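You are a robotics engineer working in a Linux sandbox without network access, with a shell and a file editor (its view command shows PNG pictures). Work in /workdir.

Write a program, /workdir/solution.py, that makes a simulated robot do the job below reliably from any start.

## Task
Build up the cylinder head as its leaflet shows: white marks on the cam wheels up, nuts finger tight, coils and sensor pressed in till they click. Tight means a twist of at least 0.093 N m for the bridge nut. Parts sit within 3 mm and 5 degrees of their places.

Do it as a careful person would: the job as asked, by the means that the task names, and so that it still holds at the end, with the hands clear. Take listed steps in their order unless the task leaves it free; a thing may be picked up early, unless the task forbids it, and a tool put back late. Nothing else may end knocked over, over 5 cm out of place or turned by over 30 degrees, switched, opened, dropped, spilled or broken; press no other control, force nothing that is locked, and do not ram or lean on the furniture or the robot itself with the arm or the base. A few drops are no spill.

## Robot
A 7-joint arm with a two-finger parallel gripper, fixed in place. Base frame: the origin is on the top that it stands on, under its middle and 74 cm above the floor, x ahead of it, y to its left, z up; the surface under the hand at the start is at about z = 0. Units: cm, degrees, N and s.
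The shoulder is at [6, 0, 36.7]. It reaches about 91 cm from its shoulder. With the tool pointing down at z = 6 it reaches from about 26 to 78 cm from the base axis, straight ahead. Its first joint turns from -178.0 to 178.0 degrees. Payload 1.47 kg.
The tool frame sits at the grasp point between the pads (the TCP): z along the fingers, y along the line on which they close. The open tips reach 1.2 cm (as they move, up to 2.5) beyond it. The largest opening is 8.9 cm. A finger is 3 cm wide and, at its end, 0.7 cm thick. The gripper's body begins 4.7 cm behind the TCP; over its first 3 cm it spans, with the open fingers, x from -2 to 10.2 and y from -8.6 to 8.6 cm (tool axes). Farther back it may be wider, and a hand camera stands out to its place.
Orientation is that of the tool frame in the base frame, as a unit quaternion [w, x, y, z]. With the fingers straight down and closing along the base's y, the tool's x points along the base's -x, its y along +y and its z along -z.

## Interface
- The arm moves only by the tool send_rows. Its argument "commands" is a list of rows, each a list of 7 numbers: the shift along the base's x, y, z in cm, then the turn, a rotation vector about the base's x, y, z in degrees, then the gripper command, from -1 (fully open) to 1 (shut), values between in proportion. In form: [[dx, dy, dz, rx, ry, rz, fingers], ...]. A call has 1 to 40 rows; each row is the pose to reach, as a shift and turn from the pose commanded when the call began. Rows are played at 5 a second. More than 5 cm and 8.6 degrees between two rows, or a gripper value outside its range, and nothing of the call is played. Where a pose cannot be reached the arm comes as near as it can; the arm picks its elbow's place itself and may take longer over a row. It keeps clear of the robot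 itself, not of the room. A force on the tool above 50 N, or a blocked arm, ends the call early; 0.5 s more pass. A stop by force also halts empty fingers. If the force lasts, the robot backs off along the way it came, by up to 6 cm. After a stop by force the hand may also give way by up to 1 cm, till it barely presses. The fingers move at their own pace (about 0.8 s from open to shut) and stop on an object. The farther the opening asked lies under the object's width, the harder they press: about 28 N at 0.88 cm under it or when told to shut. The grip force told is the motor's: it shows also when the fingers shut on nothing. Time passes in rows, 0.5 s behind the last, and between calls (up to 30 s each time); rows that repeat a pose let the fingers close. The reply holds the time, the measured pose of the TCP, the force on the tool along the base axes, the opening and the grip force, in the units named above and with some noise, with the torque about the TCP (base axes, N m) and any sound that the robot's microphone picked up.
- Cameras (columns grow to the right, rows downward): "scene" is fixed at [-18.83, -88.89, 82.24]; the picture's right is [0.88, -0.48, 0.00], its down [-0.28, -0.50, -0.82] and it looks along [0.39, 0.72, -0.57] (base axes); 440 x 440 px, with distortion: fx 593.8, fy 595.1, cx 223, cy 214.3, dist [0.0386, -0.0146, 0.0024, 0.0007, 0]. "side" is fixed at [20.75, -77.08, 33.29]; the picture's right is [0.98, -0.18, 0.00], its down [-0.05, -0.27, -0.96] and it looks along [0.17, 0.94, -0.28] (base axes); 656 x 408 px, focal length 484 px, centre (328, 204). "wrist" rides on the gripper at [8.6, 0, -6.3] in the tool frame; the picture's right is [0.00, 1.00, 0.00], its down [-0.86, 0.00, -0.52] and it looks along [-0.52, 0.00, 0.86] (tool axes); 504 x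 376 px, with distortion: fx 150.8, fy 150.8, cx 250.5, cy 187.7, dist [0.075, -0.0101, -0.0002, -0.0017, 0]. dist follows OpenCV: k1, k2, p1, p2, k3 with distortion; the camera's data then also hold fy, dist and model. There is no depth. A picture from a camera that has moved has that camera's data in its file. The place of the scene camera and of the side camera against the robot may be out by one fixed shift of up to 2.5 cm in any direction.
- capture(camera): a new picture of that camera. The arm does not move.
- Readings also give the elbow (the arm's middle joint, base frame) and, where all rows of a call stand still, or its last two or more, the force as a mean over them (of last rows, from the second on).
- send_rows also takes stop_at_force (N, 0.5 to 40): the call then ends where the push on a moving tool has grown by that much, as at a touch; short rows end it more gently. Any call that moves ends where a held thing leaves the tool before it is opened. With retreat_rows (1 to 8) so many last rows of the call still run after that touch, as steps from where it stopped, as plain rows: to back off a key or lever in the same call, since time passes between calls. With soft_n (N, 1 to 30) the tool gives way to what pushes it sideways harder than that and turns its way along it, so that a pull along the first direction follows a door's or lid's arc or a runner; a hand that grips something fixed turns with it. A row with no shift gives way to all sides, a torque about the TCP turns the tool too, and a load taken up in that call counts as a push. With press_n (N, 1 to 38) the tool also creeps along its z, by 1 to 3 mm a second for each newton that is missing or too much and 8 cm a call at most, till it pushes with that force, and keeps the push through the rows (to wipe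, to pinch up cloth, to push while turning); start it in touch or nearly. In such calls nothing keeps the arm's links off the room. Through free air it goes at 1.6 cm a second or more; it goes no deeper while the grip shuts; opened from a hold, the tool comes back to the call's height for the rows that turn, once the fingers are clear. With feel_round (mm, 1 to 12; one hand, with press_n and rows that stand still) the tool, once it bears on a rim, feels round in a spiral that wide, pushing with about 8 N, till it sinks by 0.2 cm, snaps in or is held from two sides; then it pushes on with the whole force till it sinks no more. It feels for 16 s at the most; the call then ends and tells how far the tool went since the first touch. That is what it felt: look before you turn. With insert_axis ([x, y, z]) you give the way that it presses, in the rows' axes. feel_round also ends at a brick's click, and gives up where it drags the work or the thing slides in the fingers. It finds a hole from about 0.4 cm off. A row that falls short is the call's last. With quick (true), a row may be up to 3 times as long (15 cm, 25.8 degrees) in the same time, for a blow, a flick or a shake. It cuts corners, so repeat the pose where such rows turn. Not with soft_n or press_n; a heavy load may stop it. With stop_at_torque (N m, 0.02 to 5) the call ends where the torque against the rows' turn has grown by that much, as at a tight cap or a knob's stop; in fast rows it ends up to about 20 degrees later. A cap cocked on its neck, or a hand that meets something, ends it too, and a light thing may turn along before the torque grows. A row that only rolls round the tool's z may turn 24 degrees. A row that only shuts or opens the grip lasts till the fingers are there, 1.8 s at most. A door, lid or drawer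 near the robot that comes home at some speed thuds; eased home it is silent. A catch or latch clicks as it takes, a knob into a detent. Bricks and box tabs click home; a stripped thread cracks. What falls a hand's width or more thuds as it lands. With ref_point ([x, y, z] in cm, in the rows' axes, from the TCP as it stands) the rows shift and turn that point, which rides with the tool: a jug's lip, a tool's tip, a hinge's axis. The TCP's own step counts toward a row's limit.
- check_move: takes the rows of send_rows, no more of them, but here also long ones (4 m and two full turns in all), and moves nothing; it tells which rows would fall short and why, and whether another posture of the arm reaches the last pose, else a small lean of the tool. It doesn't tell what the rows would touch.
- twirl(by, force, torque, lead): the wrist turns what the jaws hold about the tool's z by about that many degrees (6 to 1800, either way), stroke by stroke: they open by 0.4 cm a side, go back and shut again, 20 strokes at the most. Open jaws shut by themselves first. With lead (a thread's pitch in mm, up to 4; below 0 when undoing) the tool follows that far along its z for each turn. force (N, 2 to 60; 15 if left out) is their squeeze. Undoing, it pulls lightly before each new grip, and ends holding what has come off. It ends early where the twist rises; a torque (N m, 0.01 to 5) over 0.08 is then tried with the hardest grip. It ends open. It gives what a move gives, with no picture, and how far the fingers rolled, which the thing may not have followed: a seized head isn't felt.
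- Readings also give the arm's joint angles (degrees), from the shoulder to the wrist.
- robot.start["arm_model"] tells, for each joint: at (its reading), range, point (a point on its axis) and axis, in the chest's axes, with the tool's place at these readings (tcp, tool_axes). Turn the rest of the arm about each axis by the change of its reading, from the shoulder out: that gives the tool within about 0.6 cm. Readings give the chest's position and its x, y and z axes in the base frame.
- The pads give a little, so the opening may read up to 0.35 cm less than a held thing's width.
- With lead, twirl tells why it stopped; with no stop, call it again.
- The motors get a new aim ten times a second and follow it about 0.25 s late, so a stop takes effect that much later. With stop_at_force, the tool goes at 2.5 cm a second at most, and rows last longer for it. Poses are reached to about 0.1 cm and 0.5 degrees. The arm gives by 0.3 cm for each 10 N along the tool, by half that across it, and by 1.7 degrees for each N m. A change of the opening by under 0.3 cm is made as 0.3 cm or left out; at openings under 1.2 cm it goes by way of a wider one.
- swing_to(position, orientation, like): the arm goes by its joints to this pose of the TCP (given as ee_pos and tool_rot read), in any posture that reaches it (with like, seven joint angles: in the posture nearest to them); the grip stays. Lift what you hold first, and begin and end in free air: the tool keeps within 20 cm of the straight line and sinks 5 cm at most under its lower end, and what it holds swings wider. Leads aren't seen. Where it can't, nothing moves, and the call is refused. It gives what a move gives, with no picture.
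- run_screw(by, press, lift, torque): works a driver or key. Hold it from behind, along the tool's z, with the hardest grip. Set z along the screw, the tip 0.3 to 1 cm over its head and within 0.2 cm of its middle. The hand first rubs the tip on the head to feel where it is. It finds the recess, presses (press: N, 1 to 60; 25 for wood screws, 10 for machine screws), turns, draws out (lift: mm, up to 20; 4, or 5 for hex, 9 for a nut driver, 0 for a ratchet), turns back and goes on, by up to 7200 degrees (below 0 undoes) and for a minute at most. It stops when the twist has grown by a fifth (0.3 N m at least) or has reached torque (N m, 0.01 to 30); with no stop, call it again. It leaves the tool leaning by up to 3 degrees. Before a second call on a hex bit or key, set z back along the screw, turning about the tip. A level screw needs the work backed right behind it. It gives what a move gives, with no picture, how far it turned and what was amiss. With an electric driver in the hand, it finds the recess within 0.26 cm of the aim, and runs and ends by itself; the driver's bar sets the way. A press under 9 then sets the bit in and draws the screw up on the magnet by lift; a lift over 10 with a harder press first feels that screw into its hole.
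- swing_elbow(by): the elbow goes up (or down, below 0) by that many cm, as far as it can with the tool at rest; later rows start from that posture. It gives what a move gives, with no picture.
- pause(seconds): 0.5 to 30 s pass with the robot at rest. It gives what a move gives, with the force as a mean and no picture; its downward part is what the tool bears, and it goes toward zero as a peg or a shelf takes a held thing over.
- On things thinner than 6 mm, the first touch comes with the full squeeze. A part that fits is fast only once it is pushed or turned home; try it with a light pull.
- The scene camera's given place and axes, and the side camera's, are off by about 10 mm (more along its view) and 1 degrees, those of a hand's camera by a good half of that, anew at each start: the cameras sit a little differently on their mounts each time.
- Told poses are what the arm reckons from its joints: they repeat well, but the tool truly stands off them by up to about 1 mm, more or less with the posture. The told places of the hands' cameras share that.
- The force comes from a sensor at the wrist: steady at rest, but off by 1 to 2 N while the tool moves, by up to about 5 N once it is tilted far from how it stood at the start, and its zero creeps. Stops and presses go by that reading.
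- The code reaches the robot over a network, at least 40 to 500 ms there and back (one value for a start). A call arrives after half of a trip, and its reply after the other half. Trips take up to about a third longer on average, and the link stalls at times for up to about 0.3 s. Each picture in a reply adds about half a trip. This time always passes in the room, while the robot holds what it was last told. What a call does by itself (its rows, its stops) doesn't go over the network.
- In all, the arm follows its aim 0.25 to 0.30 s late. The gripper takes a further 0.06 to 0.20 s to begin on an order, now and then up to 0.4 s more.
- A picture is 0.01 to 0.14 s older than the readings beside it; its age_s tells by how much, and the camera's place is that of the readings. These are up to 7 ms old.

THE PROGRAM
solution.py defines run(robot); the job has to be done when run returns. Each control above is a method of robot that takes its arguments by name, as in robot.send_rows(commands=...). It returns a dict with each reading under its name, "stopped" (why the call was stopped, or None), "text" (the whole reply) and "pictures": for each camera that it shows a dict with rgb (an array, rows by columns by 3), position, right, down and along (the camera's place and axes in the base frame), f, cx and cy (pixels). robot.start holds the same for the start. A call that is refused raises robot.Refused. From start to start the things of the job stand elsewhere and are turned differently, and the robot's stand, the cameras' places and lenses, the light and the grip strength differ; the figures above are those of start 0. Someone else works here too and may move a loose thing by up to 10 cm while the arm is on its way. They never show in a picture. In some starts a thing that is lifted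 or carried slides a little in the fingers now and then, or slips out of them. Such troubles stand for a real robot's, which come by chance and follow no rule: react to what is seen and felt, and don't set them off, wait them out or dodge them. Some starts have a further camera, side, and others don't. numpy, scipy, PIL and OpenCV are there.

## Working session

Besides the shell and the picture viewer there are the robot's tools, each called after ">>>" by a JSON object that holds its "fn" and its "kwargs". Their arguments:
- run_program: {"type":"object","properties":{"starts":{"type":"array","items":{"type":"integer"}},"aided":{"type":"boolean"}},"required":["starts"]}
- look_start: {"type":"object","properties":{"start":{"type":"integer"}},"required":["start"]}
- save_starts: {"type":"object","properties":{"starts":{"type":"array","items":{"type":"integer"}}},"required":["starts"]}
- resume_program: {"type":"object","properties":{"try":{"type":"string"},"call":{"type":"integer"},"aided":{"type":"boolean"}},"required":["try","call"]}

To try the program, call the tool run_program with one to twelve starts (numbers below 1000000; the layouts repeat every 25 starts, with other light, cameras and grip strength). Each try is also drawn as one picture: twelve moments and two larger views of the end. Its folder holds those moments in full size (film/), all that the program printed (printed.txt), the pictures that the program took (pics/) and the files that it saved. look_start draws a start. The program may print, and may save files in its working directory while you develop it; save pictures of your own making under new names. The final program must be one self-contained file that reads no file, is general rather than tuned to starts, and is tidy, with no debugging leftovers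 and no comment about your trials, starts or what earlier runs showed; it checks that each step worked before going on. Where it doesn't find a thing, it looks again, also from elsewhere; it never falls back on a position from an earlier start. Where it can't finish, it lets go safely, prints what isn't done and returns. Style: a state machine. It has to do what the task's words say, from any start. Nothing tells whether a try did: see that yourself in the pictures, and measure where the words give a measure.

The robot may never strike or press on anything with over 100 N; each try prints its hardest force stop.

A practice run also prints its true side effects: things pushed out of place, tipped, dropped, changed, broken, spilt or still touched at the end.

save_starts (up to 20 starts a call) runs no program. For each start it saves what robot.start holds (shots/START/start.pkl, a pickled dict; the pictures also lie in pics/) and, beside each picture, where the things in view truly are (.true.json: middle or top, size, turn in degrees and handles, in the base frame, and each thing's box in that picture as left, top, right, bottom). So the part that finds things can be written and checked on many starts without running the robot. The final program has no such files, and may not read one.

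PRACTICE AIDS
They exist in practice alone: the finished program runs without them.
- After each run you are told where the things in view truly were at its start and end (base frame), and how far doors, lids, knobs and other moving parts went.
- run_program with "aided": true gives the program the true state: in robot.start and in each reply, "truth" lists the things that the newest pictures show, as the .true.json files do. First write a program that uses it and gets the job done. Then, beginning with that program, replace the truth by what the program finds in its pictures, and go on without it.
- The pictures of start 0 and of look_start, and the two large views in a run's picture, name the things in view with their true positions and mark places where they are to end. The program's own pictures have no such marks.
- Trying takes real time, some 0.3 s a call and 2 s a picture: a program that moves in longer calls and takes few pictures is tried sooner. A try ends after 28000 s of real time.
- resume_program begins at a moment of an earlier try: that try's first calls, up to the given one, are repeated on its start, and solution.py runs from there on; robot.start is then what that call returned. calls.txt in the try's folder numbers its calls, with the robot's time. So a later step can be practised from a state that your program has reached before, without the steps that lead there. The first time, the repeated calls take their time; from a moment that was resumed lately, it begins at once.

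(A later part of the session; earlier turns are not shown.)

>>> {"fn": "run_program", "kwargs": {"starts": [129,135,138], "aided": true}}

```text
start 129: the program ran to its end; ended at 1873 s after 1204 calls; force stops 0; side effects: none; picture: runs/042_start129/film.png
truly, at the start (base frame, cm): cylinder head middle [28.0, 13.3, 6.3], turned -90.0 degrees; bucket tappet middle [35.0, -14.9, 1.3], turned -53.0 degrees; bucket tappet middle [50.9, -14.6, 1.3], turned -90.0 degrees; bucket tappet middle [31.7, -3.2, 1.3], turned -121.0 degrees; bucket tappet middle [35.5, -28.8, 1.3], turned -170.0 degrees; bucket tappet middle [42.0, 0.7, 1.3], turned -27.0 degrees; bucket tappet middle [23.0, -40.8, 1.3], turned 175.0 degrees; bucket tappet middle [36.7, -35.1, 1.3], turned -140.0 degrees; bucket tappet middle [33.2, -21.6, 1.3], turned 4.0 degrees; inlet camshaft middle [36.4, 50.4, 4.0], turned -90.0 degrees; exhaust camshaft middle [55.2, 57.1, 2.3], turned 59.0 degrees; bearing bridge middle [6.9, 41.5, 1.1], turned -104.0 degrees; bearing bridge middle [27.8, 38.7, 1.1], turned 9.0 degrees; bridge nut middle [42.1, 18.4, 0.7], turned -71.0 degrees; bridge nut middle [18.4, -38.6, 0.7], turned 32.0 degrees; bridge nut middle [33.1, -16.9, 0.7], turned 50.0 degrees
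truly, at the end (base frame, cm): cylinder head middle [28.0, 13.3, 6.3], turned -90.0 degrees; bucket tappet middle [35.0, -14.9, 1.3], turned -53.0 degrees; bucket tappet middle [32.2, 17.3, 6.7], turned 103.0 degrees; bucket tappet middle [31.7, -3.2, 1.3], turned -121.0 degrees; bucket tappet middle [23.8, 21.1, 6.7], turned -76.0 degrees; bucket tappet middle [23.8, 12.7, 6.7], turned 55.0 degrees; bucket tappet middle [32.2, 21.1, 6.7], turned -134.0 degrees; bucket tappet middle [23.8, 17.3, 6.7], turned 54.0 degrees; bucket tappet middle [32.2, 12.7, 6.7], turned 3.0 degrees; inlet camshaft middle [36.4, 50.4, 4.0], turned -90.0 degrees; exhaust camshaft middle [55.2, 57.1, 2.3], turned 59.0 degrees; bearing bridge middle [6.9, 41.5, 1.1], turned -104.0 degrees; bearing bridge middle [17.9, 53.9, 1.1], turned -14.0 degrees; bridge nut middle [23.6, 38.7, 0.7], turned -132.0 degrees; bridge nut middle [18.4, -38.6, 0.7], turned 32.0 degrees; bridge nut middle [33.1, -16.9, 0.7], turned 50.0 degrees
pick: the coil is not where it was
Not done: not fitted: tappet, tappet, inlet camshaft, exhaust camshaft, bridge, bridge, nut, nut, nut, nut, coil, coil, sensor

start 135: the program ran to its end; ended at 1953 s after 1198 calls; force stops 0; side effects: none; picture: runs/042_start135/film.png
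truly, at the start (base frame, cm): cylinder head middle [46.9, 14.3, 6.3], turned -135.0 degrees; bucket tappet middle [32.1, 24.9, 1.3], turned -76.0 degrees; bucket tappet middle [34.1, -5.5, 1.3], turned 42.0 degrees; bucket tappet middle [42.7, -4.6, 1.3], turned 69.0 degrees; bucket tappet middle [17.0, -21.6, 1.3], turned 123.0 degrees; bucket tappet middle [27.6, -13.8, 1.3], turned -78.0 degrees; bucket tappet middle [10.3, -20.3, 1.3], turned 44.0 degrees; bucket tappet middle [31.5, -10.1, 1.3], turned -160.0 degrees; bucket tappet middle [30.2, 18.5, 1.3], turned 121.0 degrees; inlet camshaft middle [70.1, 41.1, 2.3], turned 45.0 degrees; exhaust camshaft middle [81.9, 28.4, 4.0], turned -135.0 degrees; bearing bridge middle [54.0, 55.1, 1.1], turned -32.0 degrees; bearing bridge middle [33.0, 39.0, 1.1], turned 123.0 degrees; bridge nut middle [35.1, -28.2, 0.7], turned 20.0 degrees; bridge nut middle [38.4, -23.9, 0.7], turned 4.0 degrees; bridge nut middle [37.3, -3.0, 0.7], turned 128.0 degrees
truly, at the end (base frame, cm): cylinder head middle [46.9, 14.3, 6.3], turned -135.0 degrees; bucket tappet middle [55.4, 16.9, 6.7], turned -82.0 degrees; bucket tappet middle [52.7, 14.2, 6.7], turned 97.0 degrees; bucket tappet middle [49.4, 22.8, 6.7], turned -169.0 degrees; bucket tappet middle [17.0, -21.6, 1.3], turned 123.0 degrees; bucket tappet middle [49.4, 10.9, 6.7], turned -102.0 degrees; bucket tappet middle [10.3, -20.3, 1.3], turned 44.0 degrees; bucket tappet middle [43.5, 16.9, 6.7], turned 101.0 degrees; bucket tappet middle [46.7, 20.1, 6.7], turned 29.0 degrees; inlet camshaft middle [70.1, 41.1, 2.3], turned 45.0 degrees; exhaust camshaft middle [81.9, 28.4, 4.0], turned -135.0 degrees; bearing bridge middle [52.9, 43.0, 1.1], turned 132.0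 degrees; bearing bridge middle [38.1, 38.3, 1.0], turned -41.0 degrees; bridge nut middle [38.6, -31.6, 0.7], turned -44.0 degrees; bridge nut middle [38.4, -23.9, 0.7], turned 4.0 degrees; bridge nut middle [37.3, -3.0, 0.7], turned 128.0 degrees
examine: no bridge is where one seemed to be
Not done: not fitted: tappet, tappet, inlet camshaft, exhaust camshaft, bridge, bridge, nut, nut, nut, nut, coil, coil, sensor

start 138: the program ran to its end; ended at 1829 s after 1088 calls; force stops 0; side effects: none; picture: runs/042_start138/film.png
truly, at the start (base frame, cm): cylinder head middle [28.0, -11.7, 6.3], turned -90.0 degrees; bucket tappet middle [35.1, -28.7, 1.3], turned -100.0 degrees; bucket tappet middle [34.8, -49.1, 1.3], turned -33.0 degrees; bucket tappet middle [35.5, -41.4, 1.3], turned -26.0 degrees; bucket tappet middle [50.4, -59.9, 1.3], turned -15.0 degrees; bucket tappet middle [8.8, -57.5, 1.3], turned -8.0 degrees; bucket tappet middle [50.2, -47.3, 1.3], turned -140.0 degrees; bucket tappet middle [29.3, -65.1, 1.3], turned 130.0 degrees; bucket tappet middle [27.6, -57.4, 1.3], turned -5.0 degrees; inlet camshaft middle [33.6, 23.0, 4.0], turned -90.0 degrees; exhaust camshaft middle [42.8, 23.0, 4.0], turned -90.0 degrees; bearing bridge middle [16.2, 12.1, 1.1], turned -154.0 degrees; bearing bridge middle [14.9, 33.4, 1.1], turned -153.0 degrees; bridge nut middle [21.9, -58.8, 0.7], turned 93.0 degrees; bridge nut middle [40.0, -29.5, 0.7], turned -34.0 degrees; bridge nut middle [44.1, -59.1, 0.7], turned -159.0 degrees
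truly, at the end (base frame, cm): cylinder head middle [28.0, -11.7, 6.3], turned -90.0 degrees; bucket tappet middle [23.8, -3.9, 6.7], turned 89.0 degrees; bucket tappet middle [23.8, -7.7, 6.7], turned 22.0 degrees; bucket tappet middle [32.2, -3.9, 6.7], turned 43.0 degrees; bucket tappet middle [50.4, -59.9, 1.3], turned -15.0 degrees; bucket tappet middle [32.2, -7.7, 6.7], turned 130.0 degrees; bucket tappet middle [32.2, -12.3, 6.7], turned -172.0 degrees; bucket tappet middle [29.3, -65.1, 1.3], turned 130.0 degrees; bucket tappet middle [23.8, -12.3, 6.7], turned -120.0 degrees; inlet camshaft middle [33.6, 23.0, 4.0], turned -90.0 degrees; exhaust camshaft middle [42.8, 23.0, 4.0], turned -90.0 degrees; bearing bridge middle [16.2, 12.1, 1.1], turned -154.0 degrees; bearing bridge middle [16.0, 33.6, 1.1], turned -18.0 degrees; bridge nut middle [21.9, -58.8, 0.7], turned 93.0 degrees; bridge nut middle [1.9, -41.7, 0.7], turned -134.0 degrees; bridge nut middle [44.1, -59.1, 0.7], turned -159.0 degrees
Not done: not fitted: tappet, tappet, inlet camshaft, exhaust camshaft, bridge, bridge, nut, nut, nut, nut, coil, coil, sensor
```

```bash
cd /workdir/runs; for s in 129 135 138; do echo == $s; grep -E 'XX|plan|examined|down|^!|poked|lowered|short' 042_start$s/log.txt | cut -c1-130 | sed 's/stopped in row.*//'; done
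```

```text
== 129
XX want bridge 0 now 1.00 T[0.14 0.07 0.03]t0
  plan 10 bridge [27.7 38.6 1.07] STAGE t50 h0.0 3.34 w 2.00 lean 0 50
  down [0.02 0.05 0.21] 
  examined bridge 5 tilt 90.00 score 0.84 [19.04 53.5 0.98] T[0.16 0.09 0.02]t90
XX want bridge -1 now 0.00 T[0.16 0.09 0.02]t90
  plan 10 bridge [19.04 53.5 0.98] STAGE t140 h0.0 3.59 w 2.00 lean 0 50
  down [-0.03 0.04 -0.03] 
  examined bridge 5 tilt 180.00 score 0.80 [17.83 53.8 1.07] T[0.77 -0.29 2.03]t140
XX want bridge 0 now -1.00 T[0.77 -0.29 2.03]t140
  plan 10 bridge [17.83 53.8 1.07] STAGE t130 h0.0 3.55 w 2.00 lean 0 50
  down [0.04 0.04 0.01] 
  examined bridge 5 tilt 90.00 score 0.88 [17.82 53.8 0.98] T[0.08 -0.05 0.02]t90
XX want bridge 1 now 0.00 T[0.08 -0.05 0.02]t90
  plan 10 bridge [17.82 53.8 0.98] STAGE t40 h0.0 3.58 w 2.00 lean 0 50
  down [-0.02 0.02 -0.01] 
  examined bridge 5 tilt 0.00 score 0.86 [17.67 53.9 1.07] T[0.13 0.08 0.03]t0
XX want bridge 0 now 1.00 T[0.13 0.08 0.03]t0
  plan 10 bridge [17.67 53.9 1.07] STAGE t50 h0.0 3.37 w 2.00 lean 0 50
  down [0.03 0.01 0.24] 
  examined bridge 5 tilt 90.00 score 0.84 [19.01 53.5 0.98] T[0.09 -0.03 0.02]t90
XX want bridge 1 now 0.00 T[0.09 -0.03 0.02]t90
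  plan 10 bridge [19.01 53.5 0.98] STAGE t40 h0.0 3.58 w 2.00 lean 0 50
  down [-0.01 0.10 -0.01] 
  examined bridge 5 tilt 0.00 score 0.86 [17.80 53.9 1.07] T[0.10 0.03 0.03]t0
XX want nut 0 now 1.00 T[0.16 0.01 0.02]t0
XX no plan
XX want nut 1 now 1.00 T[0.16 0.01 0.02]t0
  plan 12 nut [41.9 18.39 0.68] STAGE t0 h0.0 2.41 w 1.40 lean 0 0
  down [0.01 0.01 -0.04] 
  plan 16 coil [55.1 -19.89 6.80]  0.37 w 3.00 lean 0 0
! pick: the coil is not where it was
  examined coil 4 tilt 0.19 score 0.60 [55.1 -19.83 6.80] 
  plan 16 coil [55.1 -19.83 6.80]  0.39 w 3.00 lean 0 0
  examined coil 5 tilt 0.30 score 0.59 [4.25 -31.3 6.80] 
  plan 0 tappet [35.4 -28.7 1.30]  1.27 w 2.80 lean 0 0
XX off [0.12 0.07 0.00]
  lowered False 0.05 [-0.30 0.40 -1.40] 2.76
  plan 1 tappet [22.9 -40.7 1.30]  1.24 w 2.80 lean 0 0
XX off [0.06 -0.17 0.00]
  lowered False 0.12 [-0.80 3.50 0.30] 2.79
  plan 2 tappet [36.4 -34.8 1.30]  1.72 w 2.80 lean 0 0
XX off [0.14 0.09 0.00]
  lowered False 0.07 [-0.20 0.60 -0.80] 2.79
  plan 3 tappet [50.6 -14.63 1.30]  1.26 w 2.80 lean 0 0
XX off [-0.13 0.02 0.00]
  lowered True 0.96 [0.20 0.50 -0.40] 2.76
  poked [-0.00 -0.15 -0.00] 0.93 [0.30 0.30 -0.70]
  poked [-0.13 -0.08 -0.00] 0.98 [1.00 0.10 -0.20]
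  poked [-0.13 0.07 -0.00] 0.96 [0.60 0.40 0.70]
  poked [-0.00 0.15 -0.00] 0.13 [2.90 -0.50 0.60]
  plan 4 tappet [42.1 0.60 1.30]  2.12 w 2.80 lean 15 15
XX off [-0.01 -0.13 0.00]
  lowered False 0.07 [1.40 3.00 0.90] 2.79
  plan 5 tappet [33.1 -21.6 1.30]  1.26 w 2.80 lean 0 0
XX off [-0.13 0.11 0.00]
  lowered True 0.68 [2.00 -1.70 0.40] 2.79
  poked [-0.00 -0.15 -0.00] 0.12 [3.50 0.40 0.10]
! Not done: not fitted: tappet, tappet, inlet camshaft, exhaust camshaft, bridge, bridge, nut, nut, nut, nut, coil, coil, sensor
== 135
XX want bridge 0 now 1.00 T[0.14 -0.14 0.03]t0
  plan 10 bridge [32.9 39.1 1.07] STAGE t50 h0.0 3.48 w 2.00 lean 0 50
  down [0.06 0.01 0.18] 
  examined bridge 5 tilt 90.00 score 0.95 [38.4 38.2 0.98] T[-0.01 -0.05 0.02]t90
XX want bridge -1 now 0.00 T[-0.01 -0.05 0.02]t90
  plan 10 bridge [38.4 38.2 0.98] STAGE t140 h0.0 3.52 w 2.00 lean 0 50
  down [0.01 0.03 -0.06] 
  examined bridge 5 tilt 180.00 score 0.07 [38.0 38.4 1.07] T[0.75 -0.60 2.22]t140
! examine: no bridge is where one seemed to be
  examined bridge 5 tilt 180.00 score 0.81 [41.0 31.6 1.07] T[-2.15 6.22 2.23]t140
XX want bridge 0 now -1.00 T[-2.15 6.22 2.23]t140
  plan 10 bridge [41.0 31.6 1.07] STAGE t130 h0.0 3.50 w 2.00 lean 0 50
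  down [0.03 0.02 0.01] 
XX want bridge 1 now 1.00 T[0.15 -0.23 0.03]t0
  plan 10 bridge [53.9 55.3 1.07] STAGE t0 h0.0 2.31 w 2.00 lean 0 0
  down [-0.04 -0.05 0.00] 
XX want bridge 0 now 1.00 T[0.12 0.02 1.73]t0
  plan 10 bridge [53.5 42.6 1.07] STAGE t50 h0.0 3.51 w 2.00 lean 0 50
  down [0.01 -0.04 -0.00] 
  examined bridge 5 tilt 90.00 score 0.95 [53.2 43.1 0.98] T[0.03 -0.17 0.02]t90
XX want bridge 1 now 0.00 T[0.03 -0.17 0.02]t90
  plan 10 bridge [53.2 43.1 0.98] STAGE t40 h0.0 3.61 w 2.00 lean 0 50
  down [0.02 -0.01 -0.08] 
  examined bridge 5 tilt 0.00 score 0.89 [52.8 43.1 1.07] T[0.13 -0.07 0.03]t0
XX want nut 0 now 1.00 T[-0.08 -0.10 0.02]t0
XX no plan
XX want nut 1 now 1.00 T[-0.08 -0.10 0.02]t0
  plan 12 nut [35.2 -28.1 0.68] STAGE t0 h0.0 2.41 w 1.40 lean 0 0
  down [0.05 0.03 0.01] 
  plan 0 tappet [42.8 -4.48 1.30]  1.23 w 2.80 lean 0 0
XX off [0.12 0.07 0.00]
  lowered True 0.81 [-0.20 -0.50 -0.50] 2.81
  poked [-0.00 -0.15 -0.00] 0.87 [-0.30 -0.50 -0.20]
  poked [-0.13 -0.08 -0.00] -0.04 [0.20 -0.40 -0.60]
  plan 1 tappet [32.0 25.1 1.30]  1.23 w 2.80 lean 0 0
XX off [0.06 -0.17 0.00]
  lowered False 0.00 [0.00 -0.30 -0.80] 2.81
  plan 2 tappet [30.1 18.60 1.30]  1.24 w 2.80 lean 0 0
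XX off [0.14 0.09 0.00]
  lowered False -0.01 [-2.70 -2.40 0.40] 2.77
  plan 3 tappet [34.1 -5.40 1.30]  1.48 w 2.80 lean 0 0
XX off [-0.13 0.02 0.00]
  lowered False 0.07 [2.60 -2.60 0.30] 2.77
  plan 4 tappet [31.6 -9.96 1.30]  1.24 w 2.80 lean 0 0
XX off [-0.01 -0.13 0.00]
  lowered False 0.01 [-0.20 2.10 0.00] 2.77
  plan 5 tappet [27.6 -13.71 1.30]  1.24 w 2.80 lean 0 0
XX off [-0.13 0.11 0.00]
  lowered False -0.01 [2.20 -2.20 0.30] 2.77
! Not done: not fitted: tappet, tappet, inlet camshaft, exhaust camshaft, bridge, bridge, nut, nut, nut, nut, coil, coil, sensor
== 138
XX want bridge 0 now 1.00 T[0.03 -0.03 0.03]t0
  plan 10 bridge [14.87 33.4 1.07] STAGE t50 h0.0 3.46 w 2.00 lean 0 50
  down [0.02 -0.04 0.02] 
  examined bridge 5 tilt 90.00 score 0.88 [16.84 33.3 0.98] T[0.06 -0.09 0.02]t90
XX want bridge -1 now 0.00 T[0.06 -0.09 0.02]t90
  plan 10 bridge [16.84 33.3 0.98] STAGE t140 h0.0 3.48 w 2.00 lean 0 50
  down [-0.02 0.08 -0.05] 
  examined bridge 5 tilt 180.00 score 0.78 [15.84 33.4 1.07] T[0.06 -0.03 0.03]t180
XX want bridge 0 now -1.00 T[0.06 -0.03 0.03]t180
  plan 10 bridge [15.84 33.4 1.07] STAGE t130 h0.0 3.47 w 2.00 lean 0 50
  down [0.02 0.03 0.08] 
  examined bridge 5 tilt 90.00 score 0.86 [15.91 33.6 0.98] T[-0.01 0.02 0.02]t90
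XX want bridge 1 now 0.00 T[-0.01 0.02 0.02]t90
  plan 10 bridge [15.91 33.6 0.98] STAGE t40 h0.0 3.47 w 2.00 lean 0 50
  down [-0.02 0.04 0.05] 
  examined bridge 5 tilt 0.00 score 0.80 [15.95 33.9 1.07] T[-0.05 -0.01 0.03]t0
XX want bridge 0 now 1.00 T[-0.05 -0.01 0.03]t0
  plan 10 bridge [15.95 33.9 1.07] STAGE t50 h0.0 3.46 w 2.00 lean 0 50
  down [0.02 0.00 0.00] 
  examined bridge 5 tilt 90.00 score 0.87 [16.99 33.2 0.98] T[0.01 -0.02 0.02]t90
XX want bridge 1 now 0.00 T[0.01 -0.02 0.02]t90
  plan 10 bridge [16.99 33.2 0.98] STAGE t40 h0.0 3.48 w 2.00 lean 0 50
  down [-0.06 0.04 0.10] 
  examined bridge 5 tilt 0.00 score 0.79 [16.03 33.6 1.07] T[-0.03 0.02 0.03]t0
XX want nut 0 now 1.00 T[-0.05 0.07 0.02]t0
XX no plan
XX want nut 1 now 1.00 T[-0.05 0.07 0.02]t0
  plan 12 nut [40.0 -29.6 0.68] STAGE t0 h0.0 2.47 w 1.40 lean 0 0
  down [0.01 0.01 0.02] 
  plan 0 tappet [35.1 -28.8 1.30]  2.69 w 2.80 lean 0 0
XX off [0.12 0.07 0.00]
  lowered False 0.01 [0.60 0.20 0.40] 2.79
  plan 1 tappet [35.5 -41.5 1.30]  1.36 w 2.80 lean 0 0
XX off [0.06 -0.17 0.00]
  lowered True 0.95 [0.60 0.80 0.90] 2.76
  poked [-0.00 -0.15 -0.00] 1.03 [0.90 0.00 0.90]
  poked [-0.13 -0.08 -0.00] 1.00 [0.70 -0.30 0.70]
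  poked [-0.13 0.07 -0.00] 0.81 [0.80 3.20 1.50]
  poked [-0.00 0.15 -0.00] -0.03 [1.30 0.10 -0.20]
  plan 2 tappet [34.8 -49.1 1.30]  2.47 w 2.80 lean 15 15
XX off [0.14 0.09 0.00]
  lowered True 0.98 [0.90 0.00 0.60] 2.76
  poked [-0.00 -0.15 -0.00] 0.97 [0.60 0.40 0.70]
  poked [-0.13 -0.08 -0.00] -0.04 [-1.50 1.30 0.80]
  plan 3 tappet [8.81 -57.5 1.30]  1.27 w 2.80 lean 0 0
XX off [-0.13 0.02 0.00]
  lowered False 0.08 [3.70 -1.40 0.90] 2.79
  plan 4 tappet [27.5 -57.3 1.30]  2.16 w 2.80 lean 15 15
XX off [-0.01 -0.13 0.00]
  lowered True 0.73 [0.70 0.40 0.30] 2.79
  poked [-0.00 -0.15 -0.00] 0.89 [0.70 0.40 0.80]
  poked [-0.13 -0.08 -0.00] 0.76 [0.60 0.40 0.00]
  poked [-0.13 0.07 -0.00] 0.04 [0.80 0.00 0.00]
  plan 5 tappet [50.1 -47.3 1.30]  1.24 w 2.80 lean 0 0
XX off [-0.13 0.11 0.00]
  lowered False 0.10 [0.30 -2.70 0.20] 2.79
! Not done: not fitted: tappet, tappet, inlet camshaft, exhaust camshaft, bridge, bridge, nut, nut, nut, nut, coil, coil, sensor
```

```bash
cd /workdir/runs; n=$(grep -n 'STAGE t130' 042_start135/log.txt | head -1 | cut -d: -f1); sed -n "$((n)),$((n+28))p" 042_start135/log.txt | cut -c1-170; ls 042_start135/views*; cd ..; sed -n '/^def candidates/,$p' src/55_search.py; sed -n 230,240p src/30_things.py
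```

```text
  plan 10 bridge [41.0 31.6 1.07] STAGE t130 h0.0 3.50 w 2.00 lean 0 50
PICK #352 t624 cpu50 m233
  confirm 0.89 0.93 [40.9 31.6 1.07] [-0.04 0.00 0.00] T[-2.11 6.21 2.22]t140
  confirm 0.83 0.92 [40.9 31.6 1.07] [-0.00 -0.03 0.00] T[-2.11 6.25 2.22]t140
  shut 2.02 2.00 [-0.01 0.03 -0.01] [-0.20 -0.50 0.70]
  hand ref 371 0.75 2.02 T[0.14 -0.04 0.02]t180
CARRY #374 t659 cpu51 m233
  hand now 376 0.71 2.02 T[0.05 0.02 -0.04]t180
SET_DOWN #379 t665 cpu51 m233
  hand now 383 0.72 2.02 T[0.16 0.03 0.07]t130
  down [0.03 0.02 0.01] stopped in row 13: the force on the tool changed by as much as was asked; the commanded pose now lies on the row's line, as far along as the tool 
CHOOSE #395 t694 cpu51 m233
SEARCH #395 t694 cpu51 m233
  scene 5 tap:0.84 coi:0.84 cam:0.69 inl:0.75 exh:0.75 coi:0.73 sen:0.79 bri:0.81(-1) tap:0.88 nut:0.81
CHOOSE #413 t720 cpu52 m233
SEARCH #413 t720 cpu52 m233
  scene 13 tap:0.84 coi:0.84 cam:0.69 inl:0.75 exh:0.75 coi:0.73 sen:0.79 bri:0.81(-1) tap:0.88 nut:0.81
CHOOSE #439 t759 cpu54 m233
SEARCH #439 t759 cpu54 m233
  scene 27 tap:0.84 coi:0.84 cam:0.69 inl:0.75 exh:0.75 coi:0.73 sen:0.79 bri:0.81(-1) tap:0.88 nut:0.81
CHOOSE #486 t835 cpu59 m233
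XX want bridge 1 now 1.00 T[0.15 -0.23 0.03]t0
  plan 10 bridge [53.9 55.3 1.07] STAGE t0 h0.0 2.31 w 2.00 lean 0 0
PICK #486 t835 cpu59 m233
  confirm 0.86 0.98 [53.9 55.3 1.07] [0.03 -0.06 0.00] T[0.12 -0.17 0.03]t0
  confirm 0.84 0.99 [53.9 55.2 1.07] [-0.01 -0.02 0.00] T[0.13 -0.14 0.03]t0
  shut 2.02 2.00 [0.02 -0.03 -0.03] [-0.10 -0.40 -0.20]
  hand ref 509 0.77 2.02 T[0.13 -0.10 0.02]t0
CARRY #512 t882 cpu60 m233
042_start135/views149.pkl
042_start135/views251.pkl
042_start135/views311.pkl
042_start135/views413.pkl
042_start135/views439.pkl
042_start135/views486.pkl
042_start135/views589.pkl
042_start135/views654.pkl
042_start135/views699.pkl
042_start135/views760.pkl
042_start135/views825.pkl
042_start135/views86.pkl
042_start135/views873.pkl
def candidates(kind, evidence, area, count):
    """Things of the kind that the views suggest in the area, with their scores, the likeliest first."""
    found = []
    for rest in kind.rests:
        poses, radius = rough_poses(kind, rest, evidence, area, count)
        for thing in [Thing(kind, pose, rest) for pose in poses[evidence.agreement(kind.marks, poses) > 0.35]]:
            found.append((polish(thing, evidence, radius), thing))
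    return sorted(found, key=lambda pair: -pair[0])


class Area:
    """A convex part of the bench, given by points that it holds."""

    def __init__(self, points, margin=0.0):
        around = (np.asarray(points)[:, None, :2] + ring(max(margin, 0.01), 0, 16)[:, :2]).reshape(-1, 2)
        self.hull, self.inset = ConvexHull(around), max(-margin, 0.0)

    def depth(self, points):
        """How far inside its border the points lie."""
        return -(points[..., :2] @ self.hull.equations[:, :2].T + self.hull.equations[:, 2]).max(-1) - self.inset

    def spots(self, step):
        low, high = self.hull.min_bound, self.hull.max_bound
        spots = lattice(spread(low[0], high[0], step), spread(low[1], high[1], step))
        return spots[self.depth(spots) > 0]


def bench_area(evidence):
    """The part of the bench that the views show within the arm's reach."""
    axis = spread(-100, 100, 1.5)
    spots = lattice(axis + SHOULDER[0], axis)
    wooden = (evidence.shows(Colour.BENCH, spots, 0.0) > 0.6) & (length(spots - SHOULDER * X) < 100)
    wooden = cv2.morphologyEx(wooden.reshape(len(axis), -1).astype(np.uint8), cv2.MORPH_OPEN, np.ones((3, 3), np.uint8))
    return Area(spots[wooden.ravel() > 0], -1.0)


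def fit_resting(thing, views, blockers, settled=False):
    """Fits the edges of a thing that rests on the bench; see fit_edges. Once it is `settled`, its height and pitch stay."""
    grain, slack = thing.kind.grain * (1.2 if settled else 1.0), np.multiply(thing.rest.slack, Y if settled else 1)
    yaw = 0.0 if thing.kind.is_round and abs(thing.pose[2, 2]) > 0.9 else np.degrees(2 * grain / thing.kind.size)
    return fit_edges(thing, views, np.r_[grain, grain, slack, yaw], level_frame(thing), blockers)


def overlap(thing, solids):
    """How deep the thing reaches into the solids, apart from the end of it that stands in a holder."""
    centres, radii = apply(thing.pose, thing.kind.balls[:, :3]), thing.kind.balls[:, 3]
    free = centres[:, 2] > thing.rest.enclosed
    return -clearance(centres[free], radii[free], solids, 0.0)


def has_room(thing, solids, leeway=0.9):
    return bool(overlap(thing, solids) < leeway)


def find(kind, evidence, area, count=1):
    """Up to `count` things of the kind that both colours and edges bear out; each gets its `score`."""
    likely, found = [], []
    for colours, thing in candidates(kind, evidence, area, count + 3):
        if colours > 0.5 and len(likely) < 2 * count + 4 and has_room(thing, evidence.solids, 1.6):
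            edges = fit_resting(thing, evidence.views, evidence.solids) or 0.0
            thing.score = evidence.agreement(kind.marks, thing.pose[None])[0] * (0.5 + 0.5 * edges)
            likely += [thing] * has_room(thing, evidence.solids)
    for thing in sorted(likely, key=lambda thing: -thing.score):
        if len(found) < count and all(overlap(thing, other.solids) < 0.4 for other in found):
            found.append(thing)
    return found


def share_showing(colour, points, views, blockers, farthest):
    """The share of the points in sight that show the colour, or None if too few of them are in sight."""
    total, count = 0.0, 0
    for view in views:
        near = points[length(points - view.eye) < farthest]
        seen = near[view.sees(near, [solid.grown(0.4) for solid in blockers])]
        total += np.sum(sample(view.colours[colour], view.pixels(view.local(seen)))) / 255 if len(seen) else 0
        count += len(seen)
    return total / count if count >= len(points) else None


def is_gone(thing, views, blockers):
    """Whether the views show the bare bench where it is thought to be."""
    bare = False
    for mark in [mark for mark in thing.kind.marks if mark.present]:
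        own, bench = (share_showing(colour, apply(thing.pose, mark.points), views, blockers, 60 * thing.kind.grain)
                      for colour in (mark.colour, Colour.BENCH))
        if own is not None and own > 0.4 * mark.share:
            return False
        bare |= own is not None and own < 0.25 * mark.share and bench > 0.6
    return bare


def calibrate(head, views, blockers):
    """Fits the head and the camera's correction together, and tells what share of the head's edges is found."""
    camera, rough, results = views[0].camera, head.pose, []
    for depth in (0.0, -1.4, 1.4):
        head.pose, camera.correction = rough, shift(z=depth)
        for scale in (1.0, 0.5):
            edges = fit_edges(head, views, scale * np.array([1.2, 1.2, 0, 0, 0, 3]), None, blockers,
                              scale * np.array([0.8, 0.8, 0.9, 1.4, 1.4, 1.4]))
        results.append((edges or 0.0, head.pose, camera.correction))
    _, head.pose, camera.correction = max(results, key=lambda result: result[0])
    boss = replace(HEAD, outlines=HEAD.outlines[-2:])
    head.pose = max((head.pose, head.pose @ turn(Z, 180.0)),
                    key=lambda pose: fit_edges(Thing(boss, pose), views, np.zeros(6), None, blockers) or 0.0)
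    return fit_edges(head, views, [0.3, 0.3, 0, 0, 0, 0.6], None, blockers, [0.2, 0.2, 0.2, 0.4, 0.4, 0.4]) or 0.0
TAPPET, BRIDGE, NUT, COIL, SENSOR = tappet_kind(), bridge_kind(), nut_kind(), coil_kind(), sensor_kind()

# How many there are of each loose thing, in the order of looking for them, and the score from which a find counts.
STOCK = {TRAY: (1, 0.5), BOARD: (1, 0.5), RACK: (1, 0.45), INLET_CAM: (1, 0.45), EXHAUST_CAM: (1, 0.45), COIL: (2, 0.5),
         SENSOR: (1, 0.47), BRIDGE: (2, 0.62), TAPPET: (8, 0.52), NUT: (4, 0.66)}


@dataclass(eq=False)
class Seat:
    """A part's place in the head's frame.
```

```bash
cd /workdir && ls && ls runs | tail -30 && wc -l src/*.py && cat build.sh && grep -n "mistaken" src/*.py
```

```text
__pycache__
build.sh
core.py
dev
pics
runs
shots
solution.py
src
src_041
start0
v
036_start105
036_start109
036_start113
036_start117
036_start68
036_start69
036_start70
036_start71
036_start72
036_start73
036_start74
037_start69
038_start69
039_start69
040_start69
041_start127
041_start129
041_start130
041_start131
041_start134
041_start136
041_start144
041_start148
041_start152
041_start155
041_start159
041_start173
042_start129
042_start135
042_start138
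    20 src/00_head.py
   221 src/10_geometry.py
   136 src/20_robot.py
   257 src/30_things.py
   125 src/40_view.py
   122 src/50_fit.py
   207 src/55_search.py
    90 src/57_examine.py
   160 src/60_paths.py
   272 src/62_grips.py
    78 src/63_scene.py
   282 src/64_plans.py
    58 src/65_viewpoints.py
   160 src/70_arm.py
    69 src/75_nut.py
   634 src/80_job.py
  2891 total
#!/bin/bash
# build.sh [extra dev file]  -> solution.py
cd /workdir; cat src/*.py > core.py; cat core.py $@ > solution.py; python3 -m py_compile solution.py && wc -l solution.py
src/63_scene.py:11:    look, and `mistaken` those that it has not borne out. `pushes` are those tried so far, and `picks` the
src/63_scene.py:18:        self.mistaken, self.pushes, self.picks, self.upset = [], [], [], set()
src/63_scene.py:55:        self.mistaken = []
src/63_scene.py:66:            wrong = [thing.middle for thing in self.mistaken if thing.kind is kind]
src/80_job.py:184:        scene.mistaken.append(thing)
```

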